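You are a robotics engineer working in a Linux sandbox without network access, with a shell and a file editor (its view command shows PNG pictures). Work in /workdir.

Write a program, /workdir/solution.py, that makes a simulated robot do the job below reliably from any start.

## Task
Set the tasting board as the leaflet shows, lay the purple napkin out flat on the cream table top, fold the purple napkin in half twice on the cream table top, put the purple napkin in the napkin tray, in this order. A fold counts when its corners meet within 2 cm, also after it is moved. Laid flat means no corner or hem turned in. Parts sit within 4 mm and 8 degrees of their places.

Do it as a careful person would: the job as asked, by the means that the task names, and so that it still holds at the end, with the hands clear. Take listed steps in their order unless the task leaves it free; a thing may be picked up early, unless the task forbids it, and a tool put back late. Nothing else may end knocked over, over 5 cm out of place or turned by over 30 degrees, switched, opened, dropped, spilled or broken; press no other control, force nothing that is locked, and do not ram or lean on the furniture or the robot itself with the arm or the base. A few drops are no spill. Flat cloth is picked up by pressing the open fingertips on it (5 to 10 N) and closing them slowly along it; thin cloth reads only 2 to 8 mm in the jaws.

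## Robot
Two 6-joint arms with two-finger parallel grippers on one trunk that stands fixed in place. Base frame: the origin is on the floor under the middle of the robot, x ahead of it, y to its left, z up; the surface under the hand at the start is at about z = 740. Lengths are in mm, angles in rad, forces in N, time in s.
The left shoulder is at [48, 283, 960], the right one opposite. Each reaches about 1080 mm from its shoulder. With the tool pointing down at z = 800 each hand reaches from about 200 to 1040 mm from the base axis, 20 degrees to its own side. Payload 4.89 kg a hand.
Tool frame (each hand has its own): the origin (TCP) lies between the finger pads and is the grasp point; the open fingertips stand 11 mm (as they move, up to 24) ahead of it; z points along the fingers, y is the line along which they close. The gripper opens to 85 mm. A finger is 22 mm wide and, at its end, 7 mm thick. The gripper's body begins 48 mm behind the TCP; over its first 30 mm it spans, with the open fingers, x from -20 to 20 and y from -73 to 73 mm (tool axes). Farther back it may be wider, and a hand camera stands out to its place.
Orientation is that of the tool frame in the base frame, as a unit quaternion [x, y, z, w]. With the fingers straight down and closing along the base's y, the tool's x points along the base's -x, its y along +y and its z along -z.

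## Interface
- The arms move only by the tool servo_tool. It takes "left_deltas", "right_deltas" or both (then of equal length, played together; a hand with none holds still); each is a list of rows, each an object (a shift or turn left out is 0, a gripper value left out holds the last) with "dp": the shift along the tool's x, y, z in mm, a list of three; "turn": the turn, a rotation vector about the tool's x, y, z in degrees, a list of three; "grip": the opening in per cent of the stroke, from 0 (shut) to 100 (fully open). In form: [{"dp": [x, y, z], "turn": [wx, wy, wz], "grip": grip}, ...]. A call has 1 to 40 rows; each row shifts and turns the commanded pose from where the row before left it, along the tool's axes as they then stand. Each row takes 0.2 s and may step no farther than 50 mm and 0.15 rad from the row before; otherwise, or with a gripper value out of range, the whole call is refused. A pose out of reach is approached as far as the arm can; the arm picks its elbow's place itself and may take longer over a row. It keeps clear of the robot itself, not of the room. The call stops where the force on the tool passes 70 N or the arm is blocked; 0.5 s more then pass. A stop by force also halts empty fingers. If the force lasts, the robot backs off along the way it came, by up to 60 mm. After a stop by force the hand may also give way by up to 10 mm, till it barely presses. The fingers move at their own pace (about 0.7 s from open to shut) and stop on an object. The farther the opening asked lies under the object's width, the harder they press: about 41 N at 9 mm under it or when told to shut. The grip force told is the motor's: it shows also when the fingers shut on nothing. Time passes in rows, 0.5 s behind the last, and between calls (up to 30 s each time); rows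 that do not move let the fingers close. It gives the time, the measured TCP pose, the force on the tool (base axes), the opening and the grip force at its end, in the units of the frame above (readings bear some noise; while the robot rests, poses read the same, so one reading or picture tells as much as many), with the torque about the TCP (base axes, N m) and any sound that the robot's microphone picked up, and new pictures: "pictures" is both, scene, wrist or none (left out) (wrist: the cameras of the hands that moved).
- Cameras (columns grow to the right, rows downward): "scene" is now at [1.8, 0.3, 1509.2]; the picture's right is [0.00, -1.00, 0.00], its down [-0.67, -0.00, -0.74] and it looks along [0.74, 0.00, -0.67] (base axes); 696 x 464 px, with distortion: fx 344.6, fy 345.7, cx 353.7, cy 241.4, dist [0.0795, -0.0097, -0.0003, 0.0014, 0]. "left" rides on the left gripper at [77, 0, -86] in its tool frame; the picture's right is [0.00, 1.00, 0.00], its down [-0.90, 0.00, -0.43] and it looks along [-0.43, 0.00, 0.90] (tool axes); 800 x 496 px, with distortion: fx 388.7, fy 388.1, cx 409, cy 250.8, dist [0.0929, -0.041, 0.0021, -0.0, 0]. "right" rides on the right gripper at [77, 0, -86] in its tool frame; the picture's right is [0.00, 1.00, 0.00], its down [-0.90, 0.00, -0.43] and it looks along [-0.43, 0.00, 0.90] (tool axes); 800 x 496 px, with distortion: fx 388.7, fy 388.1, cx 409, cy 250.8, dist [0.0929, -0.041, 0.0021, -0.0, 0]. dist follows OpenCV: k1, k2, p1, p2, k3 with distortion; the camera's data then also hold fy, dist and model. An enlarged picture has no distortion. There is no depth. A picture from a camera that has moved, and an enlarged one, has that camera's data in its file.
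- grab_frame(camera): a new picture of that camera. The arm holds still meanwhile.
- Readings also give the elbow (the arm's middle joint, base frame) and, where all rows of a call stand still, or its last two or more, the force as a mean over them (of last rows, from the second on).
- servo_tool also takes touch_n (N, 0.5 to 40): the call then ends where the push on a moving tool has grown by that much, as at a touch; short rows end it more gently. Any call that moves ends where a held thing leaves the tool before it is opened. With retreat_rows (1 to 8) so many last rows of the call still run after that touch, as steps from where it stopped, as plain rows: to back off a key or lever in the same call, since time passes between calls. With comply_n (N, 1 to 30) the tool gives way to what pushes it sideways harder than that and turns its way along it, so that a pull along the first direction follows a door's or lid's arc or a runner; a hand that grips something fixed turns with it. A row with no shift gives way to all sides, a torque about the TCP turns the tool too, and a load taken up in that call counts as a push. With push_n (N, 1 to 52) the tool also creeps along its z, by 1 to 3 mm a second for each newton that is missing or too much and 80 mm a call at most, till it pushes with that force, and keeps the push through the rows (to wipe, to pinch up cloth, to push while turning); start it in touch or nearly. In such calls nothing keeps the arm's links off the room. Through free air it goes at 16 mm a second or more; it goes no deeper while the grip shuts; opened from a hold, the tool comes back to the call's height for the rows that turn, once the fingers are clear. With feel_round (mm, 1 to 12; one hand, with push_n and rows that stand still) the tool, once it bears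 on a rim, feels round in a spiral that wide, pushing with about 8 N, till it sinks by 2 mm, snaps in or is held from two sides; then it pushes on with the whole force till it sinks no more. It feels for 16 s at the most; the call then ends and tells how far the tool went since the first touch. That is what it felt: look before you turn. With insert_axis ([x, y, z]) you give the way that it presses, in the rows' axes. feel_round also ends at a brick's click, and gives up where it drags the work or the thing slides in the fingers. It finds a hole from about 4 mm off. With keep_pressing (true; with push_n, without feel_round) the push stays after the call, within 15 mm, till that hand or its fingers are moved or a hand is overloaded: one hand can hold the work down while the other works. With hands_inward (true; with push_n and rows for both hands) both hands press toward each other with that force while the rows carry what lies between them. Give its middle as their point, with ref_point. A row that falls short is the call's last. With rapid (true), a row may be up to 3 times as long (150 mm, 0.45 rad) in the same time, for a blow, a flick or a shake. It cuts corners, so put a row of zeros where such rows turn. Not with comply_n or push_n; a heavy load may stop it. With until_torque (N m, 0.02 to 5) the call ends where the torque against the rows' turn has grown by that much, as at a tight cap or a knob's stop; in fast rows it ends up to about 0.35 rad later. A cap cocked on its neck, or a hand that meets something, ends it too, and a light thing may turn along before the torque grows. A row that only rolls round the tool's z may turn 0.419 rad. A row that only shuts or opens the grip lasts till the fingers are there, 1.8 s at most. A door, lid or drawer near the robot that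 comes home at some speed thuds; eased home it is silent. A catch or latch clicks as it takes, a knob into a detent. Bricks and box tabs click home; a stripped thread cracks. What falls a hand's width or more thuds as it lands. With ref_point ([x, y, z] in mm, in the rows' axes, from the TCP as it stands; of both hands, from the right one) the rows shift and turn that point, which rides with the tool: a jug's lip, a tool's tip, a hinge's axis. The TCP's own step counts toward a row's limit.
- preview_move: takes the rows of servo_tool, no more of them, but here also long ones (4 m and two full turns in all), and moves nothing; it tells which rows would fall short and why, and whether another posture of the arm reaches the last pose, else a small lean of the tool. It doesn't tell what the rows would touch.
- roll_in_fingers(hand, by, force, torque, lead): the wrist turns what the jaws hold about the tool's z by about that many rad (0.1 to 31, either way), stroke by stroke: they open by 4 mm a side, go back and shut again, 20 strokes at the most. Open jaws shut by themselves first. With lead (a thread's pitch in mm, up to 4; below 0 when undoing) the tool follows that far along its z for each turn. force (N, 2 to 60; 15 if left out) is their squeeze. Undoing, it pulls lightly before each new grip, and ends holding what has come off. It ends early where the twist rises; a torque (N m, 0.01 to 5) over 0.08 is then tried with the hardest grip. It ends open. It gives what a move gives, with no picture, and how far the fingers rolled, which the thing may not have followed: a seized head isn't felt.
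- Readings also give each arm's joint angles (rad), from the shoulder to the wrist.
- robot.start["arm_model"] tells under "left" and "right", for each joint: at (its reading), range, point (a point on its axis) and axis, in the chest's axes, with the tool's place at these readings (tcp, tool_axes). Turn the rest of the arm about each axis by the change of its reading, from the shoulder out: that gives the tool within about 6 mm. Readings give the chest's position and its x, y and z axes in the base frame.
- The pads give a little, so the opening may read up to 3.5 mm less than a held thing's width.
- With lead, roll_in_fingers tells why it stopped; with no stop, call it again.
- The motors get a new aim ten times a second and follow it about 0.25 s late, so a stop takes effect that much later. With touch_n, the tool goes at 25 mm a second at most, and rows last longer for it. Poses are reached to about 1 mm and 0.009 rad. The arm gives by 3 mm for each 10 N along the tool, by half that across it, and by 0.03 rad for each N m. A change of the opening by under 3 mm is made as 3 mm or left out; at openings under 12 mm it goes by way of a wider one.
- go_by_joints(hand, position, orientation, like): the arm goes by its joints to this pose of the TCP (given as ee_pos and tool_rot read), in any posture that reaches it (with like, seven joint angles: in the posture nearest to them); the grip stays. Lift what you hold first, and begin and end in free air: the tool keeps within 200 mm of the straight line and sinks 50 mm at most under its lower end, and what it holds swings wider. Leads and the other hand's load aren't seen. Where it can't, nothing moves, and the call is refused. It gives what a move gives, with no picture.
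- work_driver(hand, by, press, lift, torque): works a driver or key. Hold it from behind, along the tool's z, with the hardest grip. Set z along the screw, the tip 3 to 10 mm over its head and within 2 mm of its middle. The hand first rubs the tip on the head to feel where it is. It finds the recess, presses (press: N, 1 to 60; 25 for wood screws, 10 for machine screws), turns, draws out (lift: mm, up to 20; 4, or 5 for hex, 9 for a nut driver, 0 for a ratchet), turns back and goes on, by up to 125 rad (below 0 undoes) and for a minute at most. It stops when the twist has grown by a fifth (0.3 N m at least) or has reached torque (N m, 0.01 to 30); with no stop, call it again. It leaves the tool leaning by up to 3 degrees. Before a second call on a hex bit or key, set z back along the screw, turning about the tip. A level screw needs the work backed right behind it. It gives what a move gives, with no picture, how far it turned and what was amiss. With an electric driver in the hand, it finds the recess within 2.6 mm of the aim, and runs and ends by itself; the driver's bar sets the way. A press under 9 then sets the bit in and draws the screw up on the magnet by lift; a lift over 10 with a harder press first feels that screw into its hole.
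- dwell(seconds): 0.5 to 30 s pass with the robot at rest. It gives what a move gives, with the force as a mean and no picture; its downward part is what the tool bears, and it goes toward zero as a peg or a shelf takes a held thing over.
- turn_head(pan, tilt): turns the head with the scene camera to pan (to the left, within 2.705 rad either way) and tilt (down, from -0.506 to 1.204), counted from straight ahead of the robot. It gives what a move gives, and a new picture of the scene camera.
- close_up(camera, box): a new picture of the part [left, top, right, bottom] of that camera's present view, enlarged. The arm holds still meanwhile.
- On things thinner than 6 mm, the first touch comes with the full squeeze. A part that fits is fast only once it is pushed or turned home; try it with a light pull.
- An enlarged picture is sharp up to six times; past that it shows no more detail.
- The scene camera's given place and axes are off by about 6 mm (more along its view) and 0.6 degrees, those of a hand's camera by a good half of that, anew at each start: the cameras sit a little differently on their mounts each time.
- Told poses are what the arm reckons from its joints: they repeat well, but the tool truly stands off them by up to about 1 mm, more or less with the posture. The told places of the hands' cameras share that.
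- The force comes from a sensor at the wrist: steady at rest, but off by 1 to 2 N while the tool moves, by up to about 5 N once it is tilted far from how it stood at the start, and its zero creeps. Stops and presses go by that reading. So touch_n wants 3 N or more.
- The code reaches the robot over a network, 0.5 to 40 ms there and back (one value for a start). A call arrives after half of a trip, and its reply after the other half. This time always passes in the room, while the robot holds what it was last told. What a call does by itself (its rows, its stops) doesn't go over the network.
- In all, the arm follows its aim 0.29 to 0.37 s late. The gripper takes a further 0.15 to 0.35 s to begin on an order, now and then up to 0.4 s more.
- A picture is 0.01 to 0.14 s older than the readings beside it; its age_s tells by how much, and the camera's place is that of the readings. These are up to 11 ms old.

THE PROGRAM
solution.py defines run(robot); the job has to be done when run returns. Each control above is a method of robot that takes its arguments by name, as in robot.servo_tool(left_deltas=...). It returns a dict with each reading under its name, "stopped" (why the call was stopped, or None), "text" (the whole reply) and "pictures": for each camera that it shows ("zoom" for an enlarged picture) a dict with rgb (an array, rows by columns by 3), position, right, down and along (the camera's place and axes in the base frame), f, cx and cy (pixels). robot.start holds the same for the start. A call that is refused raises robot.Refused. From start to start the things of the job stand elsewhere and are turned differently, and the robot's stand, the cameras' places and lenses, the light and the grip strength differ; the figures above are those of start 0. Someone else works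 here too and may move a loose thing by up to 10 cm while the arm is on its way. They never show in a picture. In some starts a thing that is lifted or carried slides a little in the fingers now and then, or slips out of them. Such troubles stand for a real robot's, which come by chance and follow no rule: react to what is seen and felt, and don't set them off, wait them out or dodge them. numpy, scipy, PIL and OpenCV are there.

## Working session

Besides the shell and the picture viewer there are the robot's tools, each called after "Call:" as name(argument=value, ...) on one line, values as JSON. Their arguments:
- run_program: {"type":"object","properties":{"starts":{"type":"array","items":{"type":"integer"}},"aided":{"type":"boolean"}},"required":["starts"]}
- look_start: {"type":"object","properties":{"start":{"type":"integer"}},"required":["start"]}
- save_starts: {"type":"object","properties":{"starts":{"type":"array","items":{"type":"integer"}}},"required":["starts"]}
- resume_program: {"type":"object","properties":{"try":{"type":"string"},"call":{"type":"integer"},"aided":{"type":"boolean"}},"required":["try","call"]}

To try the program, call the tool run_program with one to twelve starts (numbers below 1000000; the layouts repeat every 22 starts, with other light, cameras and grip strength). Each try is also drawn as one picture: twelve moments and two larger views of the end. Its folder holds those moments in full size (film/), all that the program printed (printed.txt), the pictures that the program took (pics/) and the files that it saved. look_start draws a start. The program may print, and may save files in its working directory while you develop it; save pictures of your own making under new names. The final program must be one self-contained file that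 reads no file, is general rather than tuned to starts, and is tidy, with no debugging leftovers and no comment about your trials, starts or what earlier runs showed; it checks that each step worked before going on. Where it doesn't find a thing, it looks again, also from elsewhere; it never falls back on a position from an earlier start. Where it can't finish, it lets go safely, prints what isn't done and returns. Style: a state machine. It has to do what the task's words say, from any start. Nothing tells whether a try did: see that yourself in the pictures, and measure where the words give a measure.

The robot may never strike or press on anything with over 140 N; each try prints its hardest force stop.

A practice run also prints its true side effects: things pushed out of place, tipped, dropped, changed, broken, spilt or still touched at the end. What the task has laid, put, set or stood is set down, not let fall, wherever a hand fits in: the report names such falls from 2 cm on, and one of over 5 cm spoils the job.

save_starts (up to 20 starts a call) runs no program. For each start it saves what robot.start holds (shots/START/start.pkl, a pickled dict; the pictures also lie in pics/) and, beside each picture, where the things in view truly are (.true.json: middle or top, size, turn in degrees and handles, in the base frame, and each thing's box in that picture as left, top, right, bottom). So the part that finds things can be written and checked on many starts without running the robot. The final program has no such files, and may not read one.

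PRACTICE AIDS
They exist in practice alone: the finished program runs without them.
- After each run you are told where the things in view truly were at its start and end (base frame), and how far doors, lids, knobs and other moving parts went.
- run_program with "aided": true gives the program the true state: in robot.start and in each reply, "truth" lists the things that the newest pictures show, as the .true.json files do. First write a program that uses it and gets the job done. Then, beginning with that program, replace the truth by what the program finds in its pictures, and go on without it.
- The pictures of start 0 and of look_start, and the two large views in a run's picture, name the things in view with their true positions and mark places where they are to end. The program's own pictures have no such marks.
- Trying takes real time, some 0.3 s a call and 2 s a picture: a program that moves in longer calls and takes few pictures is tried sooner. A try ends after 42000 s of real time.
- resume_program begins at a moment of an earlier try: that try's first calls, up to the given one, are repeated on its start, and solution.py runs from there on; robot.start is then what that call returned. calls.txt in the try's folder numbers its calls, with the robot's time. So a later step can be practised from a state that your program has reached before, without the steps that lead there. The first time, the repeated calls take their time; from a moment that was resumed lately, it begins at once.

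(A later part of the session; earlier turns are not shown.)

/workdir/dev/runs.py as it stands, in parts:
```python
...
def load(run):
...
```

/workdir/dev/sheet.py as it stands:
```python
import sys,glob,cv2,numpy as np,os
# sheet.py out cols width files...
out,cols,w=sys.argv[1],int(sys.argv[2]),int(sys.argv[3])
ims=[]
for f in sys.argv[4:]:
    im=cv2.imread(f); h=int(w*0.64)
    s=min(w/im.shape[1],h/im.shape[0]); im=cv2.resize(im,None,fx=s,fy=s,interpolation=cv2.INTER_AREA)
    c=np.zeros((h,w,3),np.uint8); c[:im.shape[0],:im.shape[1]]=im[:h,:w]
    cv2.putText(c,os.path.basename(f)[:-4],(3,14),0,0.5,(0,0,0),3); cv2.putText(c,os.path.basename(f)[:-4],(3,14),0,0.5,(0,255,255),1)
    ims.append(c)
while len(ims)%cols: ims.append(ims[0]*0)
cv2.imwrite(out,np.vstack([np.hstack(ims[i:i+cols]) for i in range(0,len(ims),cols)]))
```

View /tmp/chk/board35.png

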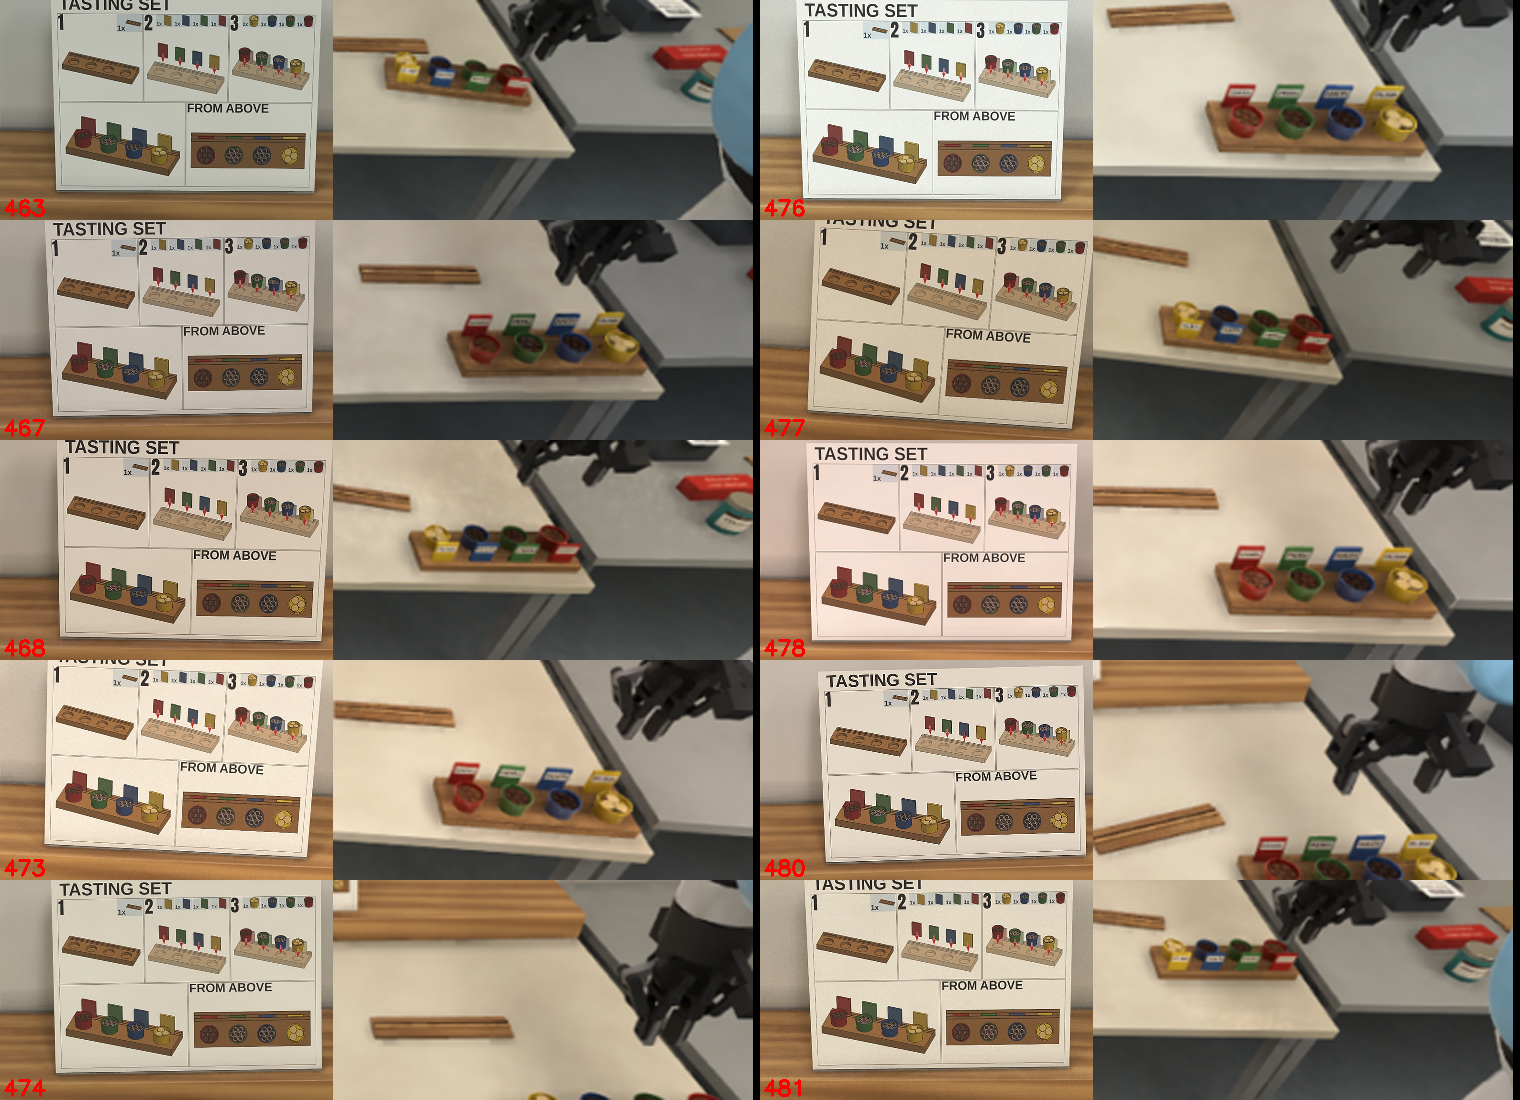

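```bash
cd /workdir; cat > /tmp/chk/nap35b.py <<'E'
import pickle, cv2, numpy as np
out=pickle.load(open('/tmp/chk/nap35.pkl','rb'))
flat={463:302,467:360,468:312,473:302,474:324,476:291,477:337,478:291,480:342,481:302}
strip={463:337,467:386,468:338,473:328,474:353,476:317,477:373,478:334,480:368,481:328}
def sheet(pick,w):
    ims=[]
    for s,L in out.items():
        n=pick(s,L)
        im=cv2.resize([l for l in L if l[0]==n][0][5],(w,w),interpolation=cv2.INTER_AREA)
        cv2.putText(im,f'{s}/{n}',(3,14),0,0.5,(0,0,255),2)
        ims.append(im)
    return np.vstack([np.hstack(ims[:5]),np.hstack(ims[5:])])
cv2.imwrite('/tmp/chk/f35.png',np.vstack([sheet(lambda s,L:flat[s],310),sheet(lambda s,L:strip[s],310)]))
cv2.imwrite('/tmp/chk/e35.png',np.vstack([sheet(lambda s,L:[l[0] for l in L if max(l[1].max(),l[2].max())<160 and l[0]>strip[s]][0],310),sheet(lambda s,L:L[-1][0],310)]))
E
python3 /tmp/chk/nap35b.py
p(){ s=$1; shift; for n in "$@"; do ls runs/035_start$s/pics/${n}_*.png; done; }; python3 dev/sheet.py /tmp/chk/g.png 4 390 $(p 467 076 099 116 123 126 128 149 165 172 174 176 223) $(p 474 216 246) $(p 473 141 160) $(p 477 425 438 443) $(p 463 171)
python3 - <<'E'
for s,lo,hi in ((467,80,160),(477,368,392)):
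    L=[l.split() for l in open(f'runs/035_start{s}/calls.txt')]
    t=[0]+[float(l[1]) for l in L]
    d=[round(b-a,1) for a,b in zip(t,t[1:])]
    print(s,' '.join(f'{i+1}:{d[i]}' for i in range(lo,hi)))
E
```

```text
467 81:1.6 82:0.9 83:1.8 84:0.9 85:2.3 86:0.8 87:1.9 88:0.8 89:3.3 90:1.6 91:0.9 92:2.0 93:0.9 94:2.2 95:0.9 96:1.8 97:0.9 98:5.2 99:0.9 100:2.1 101:0.9 102:2.1 103:0.8 104:4.3 105:2.7 106:1.4 107:1.3 108:1.0 109:2.9 110:0.9 111:1.5 112:0.9 113:3.0 114:0.8 115:0.9 116:0.9 117:2.9 118:1.5 119:1.5 120:3.6 121:0.9 122:2.9 123:1.6 124:0.9 125:2.0 126:0.9 127:2.2 128:0.9 129:1.8 130:0.9 131:3.2 132:1.7 133:0.8 134:1.9 135:0.9 136:2.2 137:0.9 138:1.9 139:0.8 140:5.0 141:0.9 142:2.1 143:0.8 144:2.1 145:0.9 146:4.3 147:2.6 148:1.5 149:1.2 150:2.1 151:3.6 152:0.9 153:1.6 154:0.8 155:2.9 156:0.8 157:0.9 158:0.9 159:0.9 160:2.9
477 369:1.2 370:1.5 371:2.6 372:1.1 373:1.4 374:2.3 375:0.8 376:5.8 377:2.0 378:1.1 379:1.6 380:1.5 381:1.6 382:1.9 383:0.8 384:0.9 385:3.4 386:6.1 387:0.8 388:6.6 389:1.4 390:2.7 391:4.4 392:0.9
```

View /tmp/chk/f35.png

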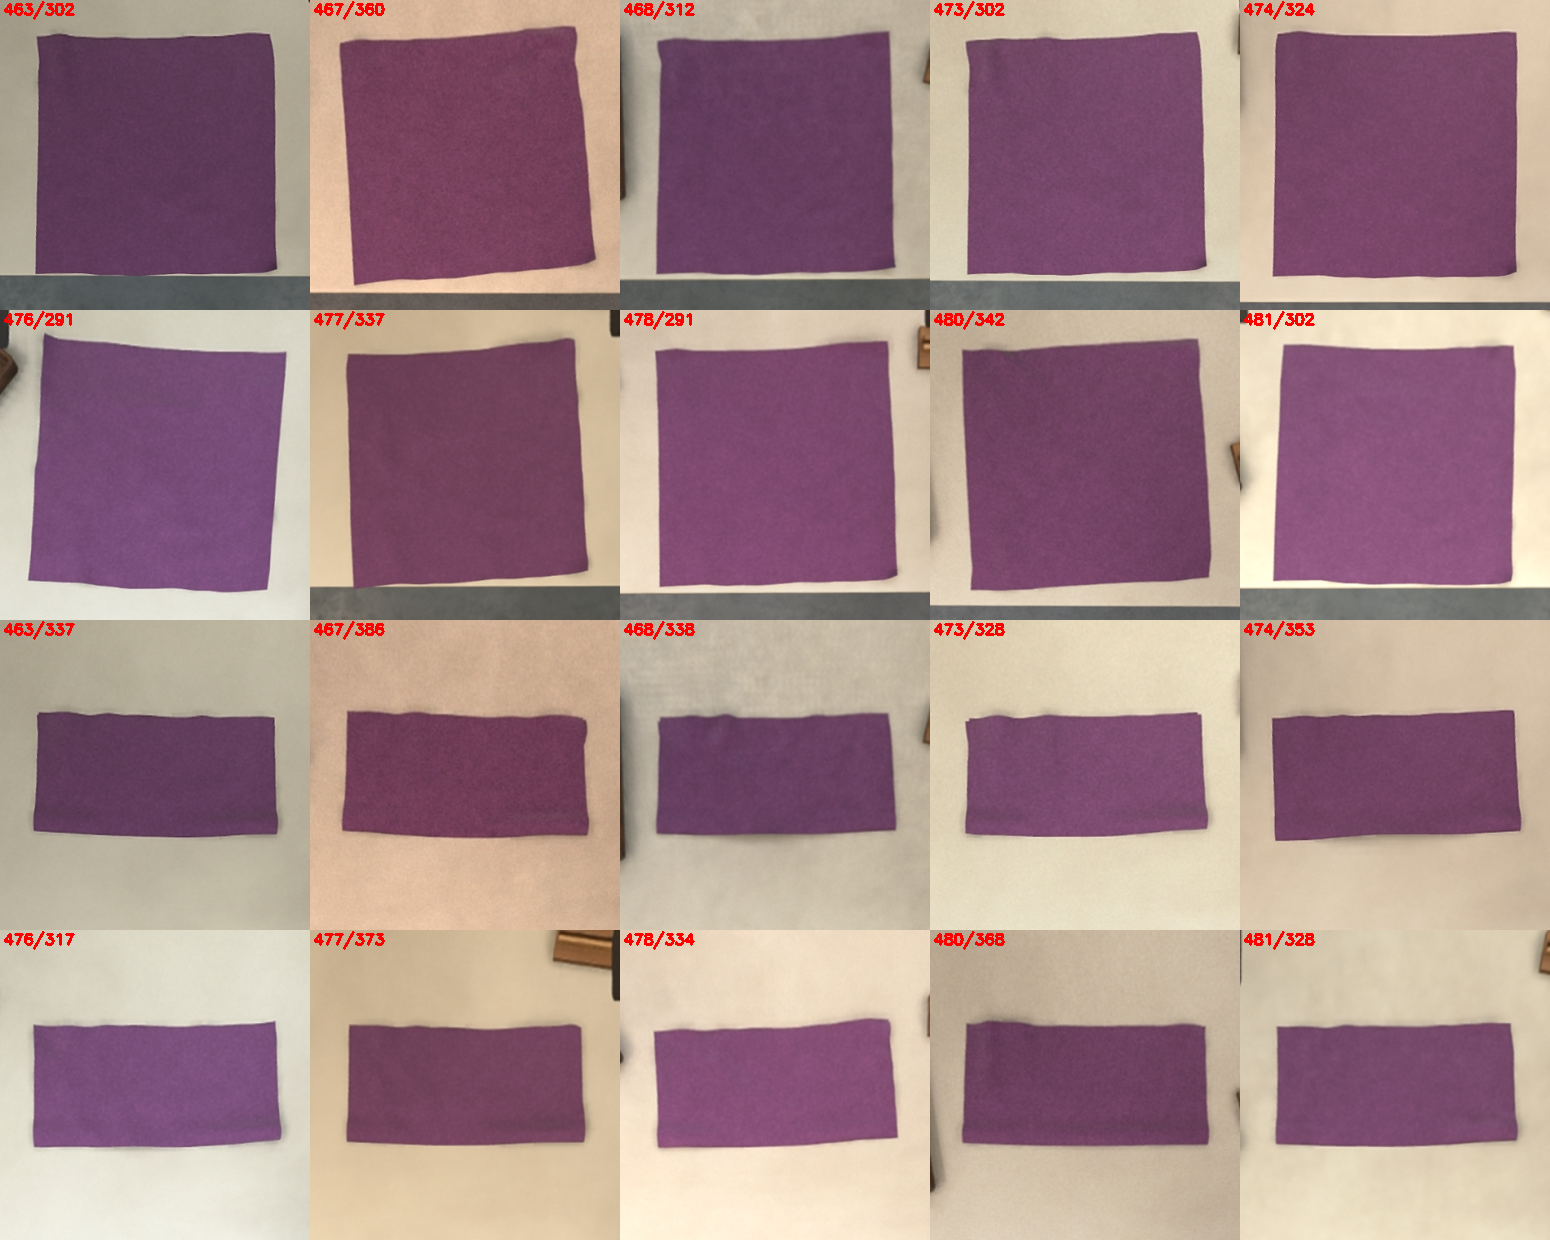

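View /tmp/chk/e35.png

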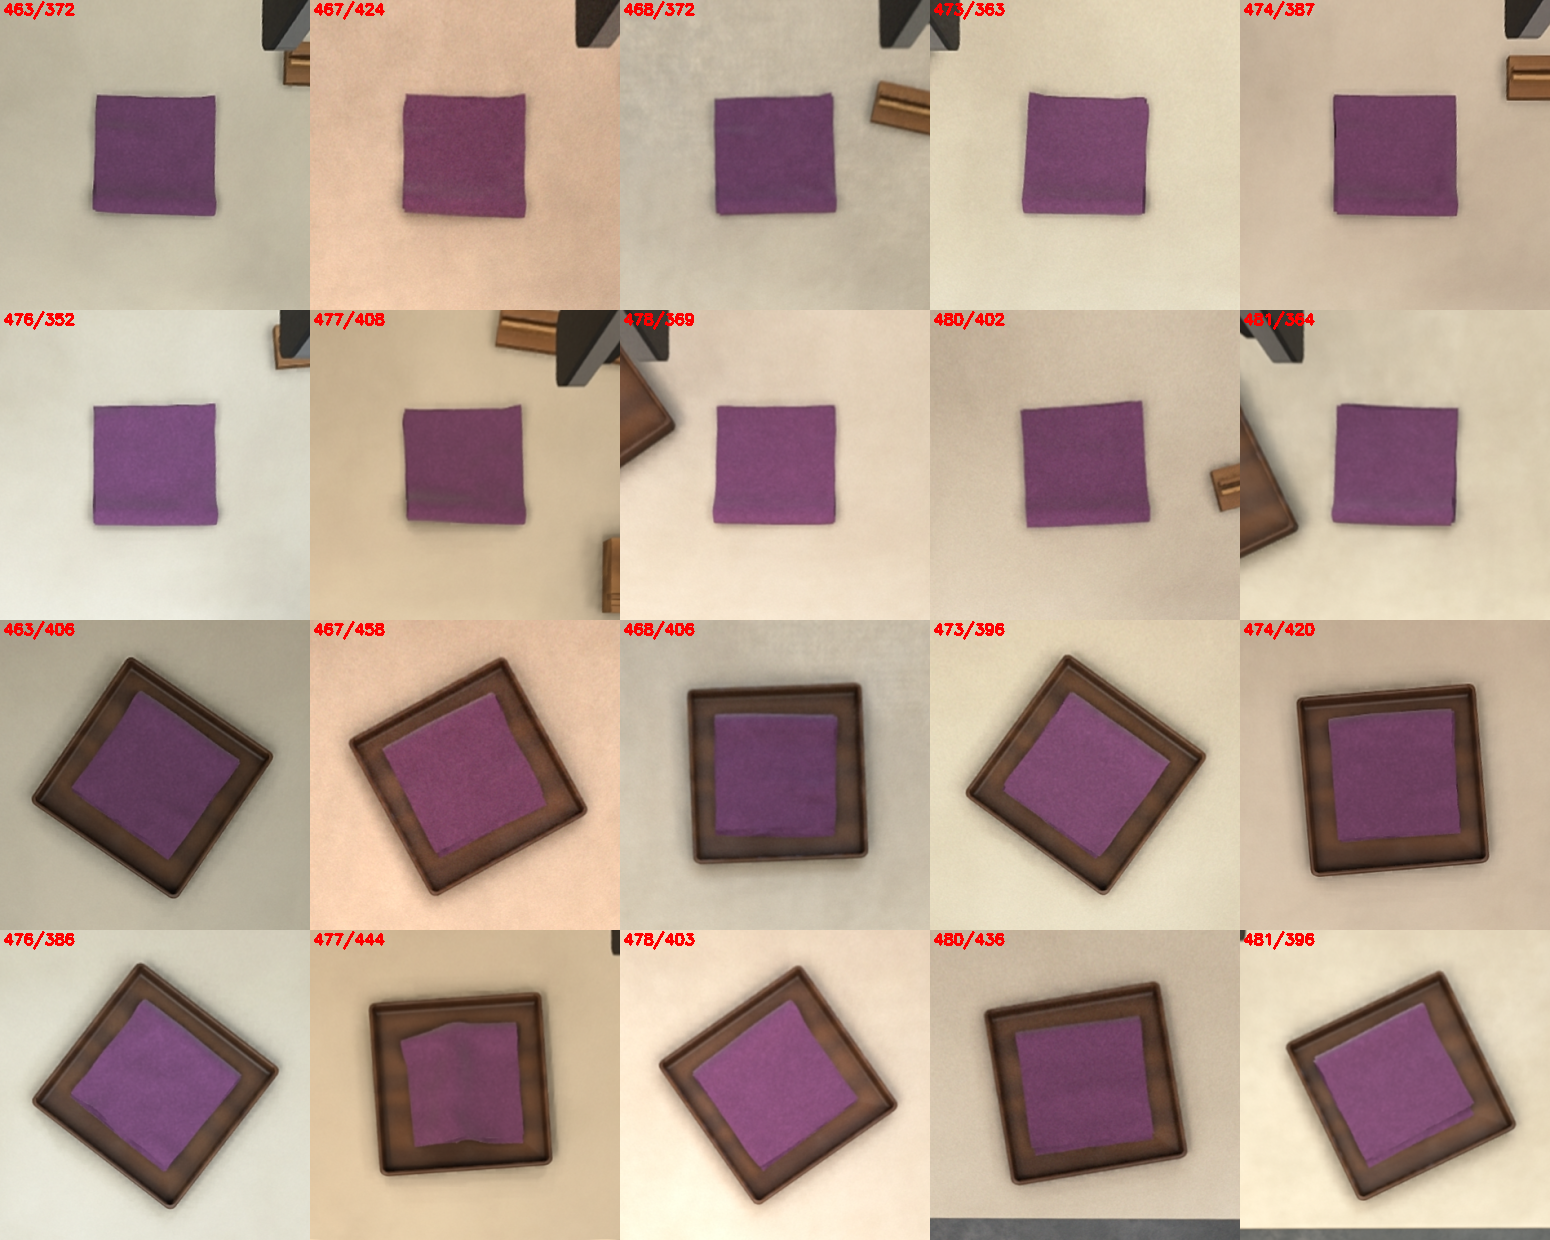

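View /tmp/chk/g.png

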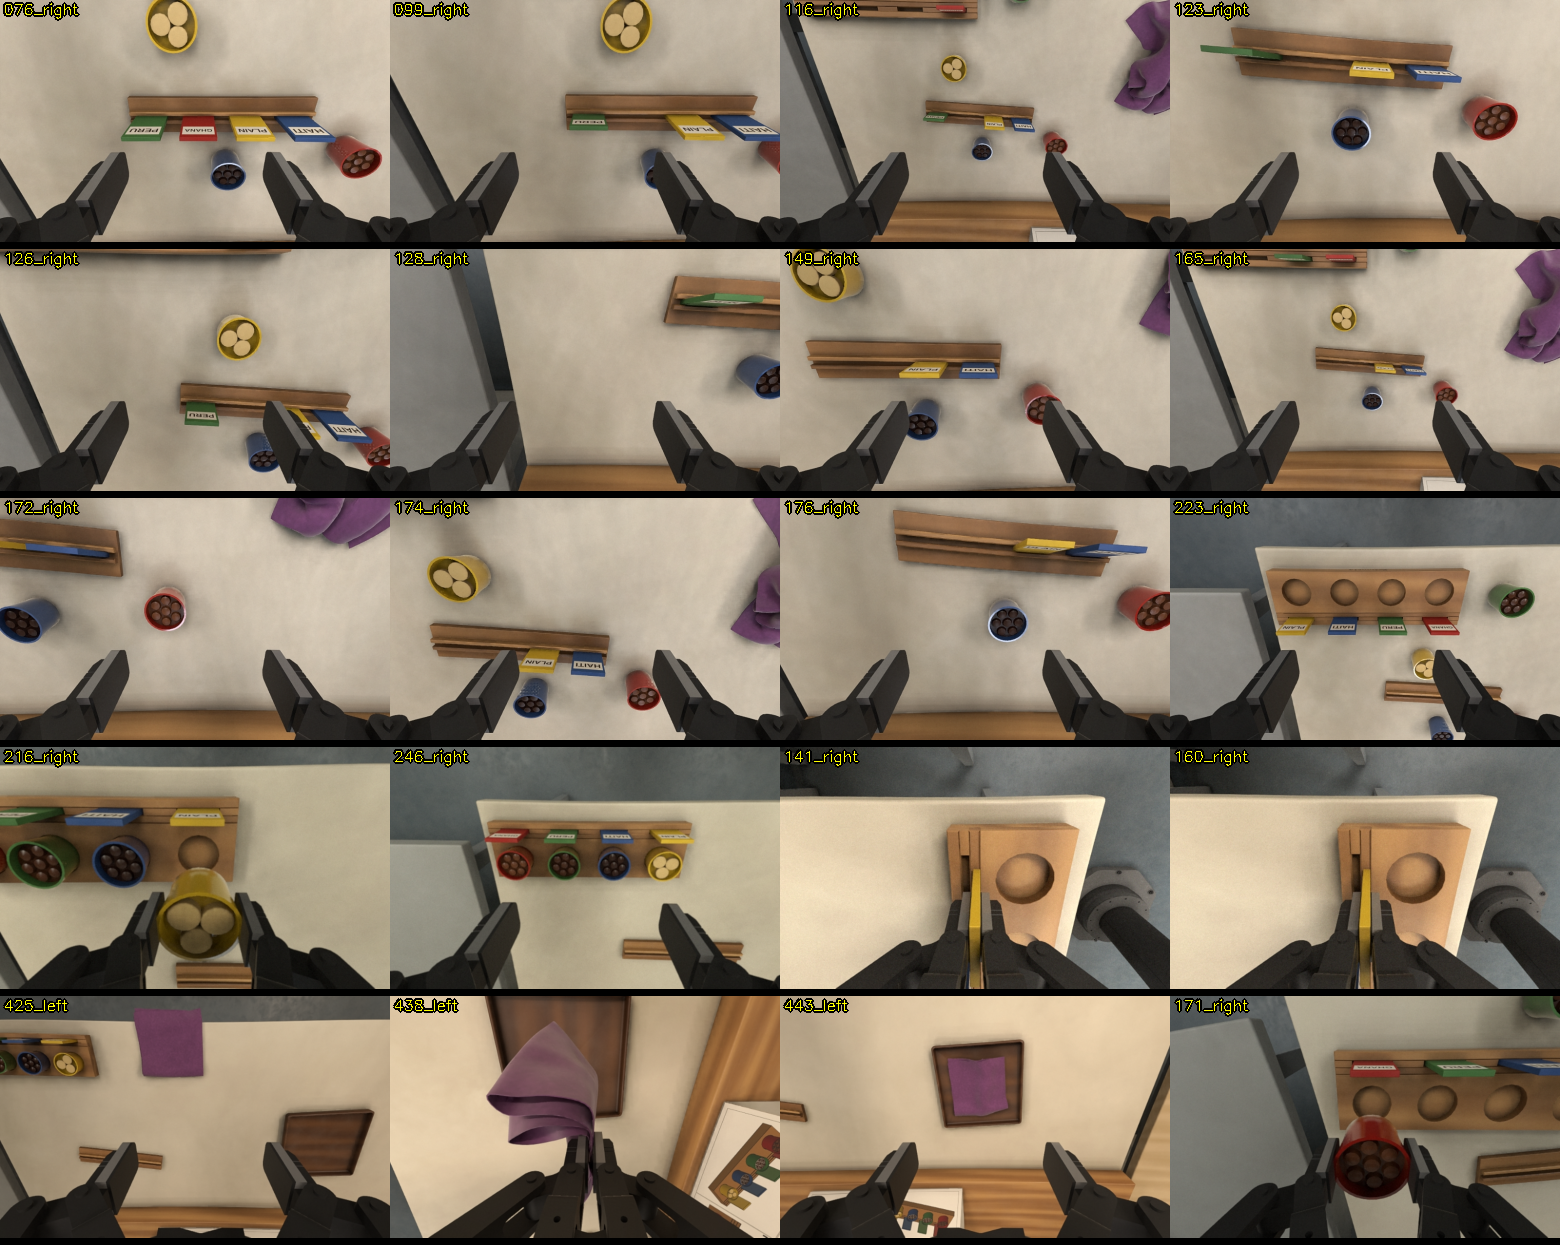

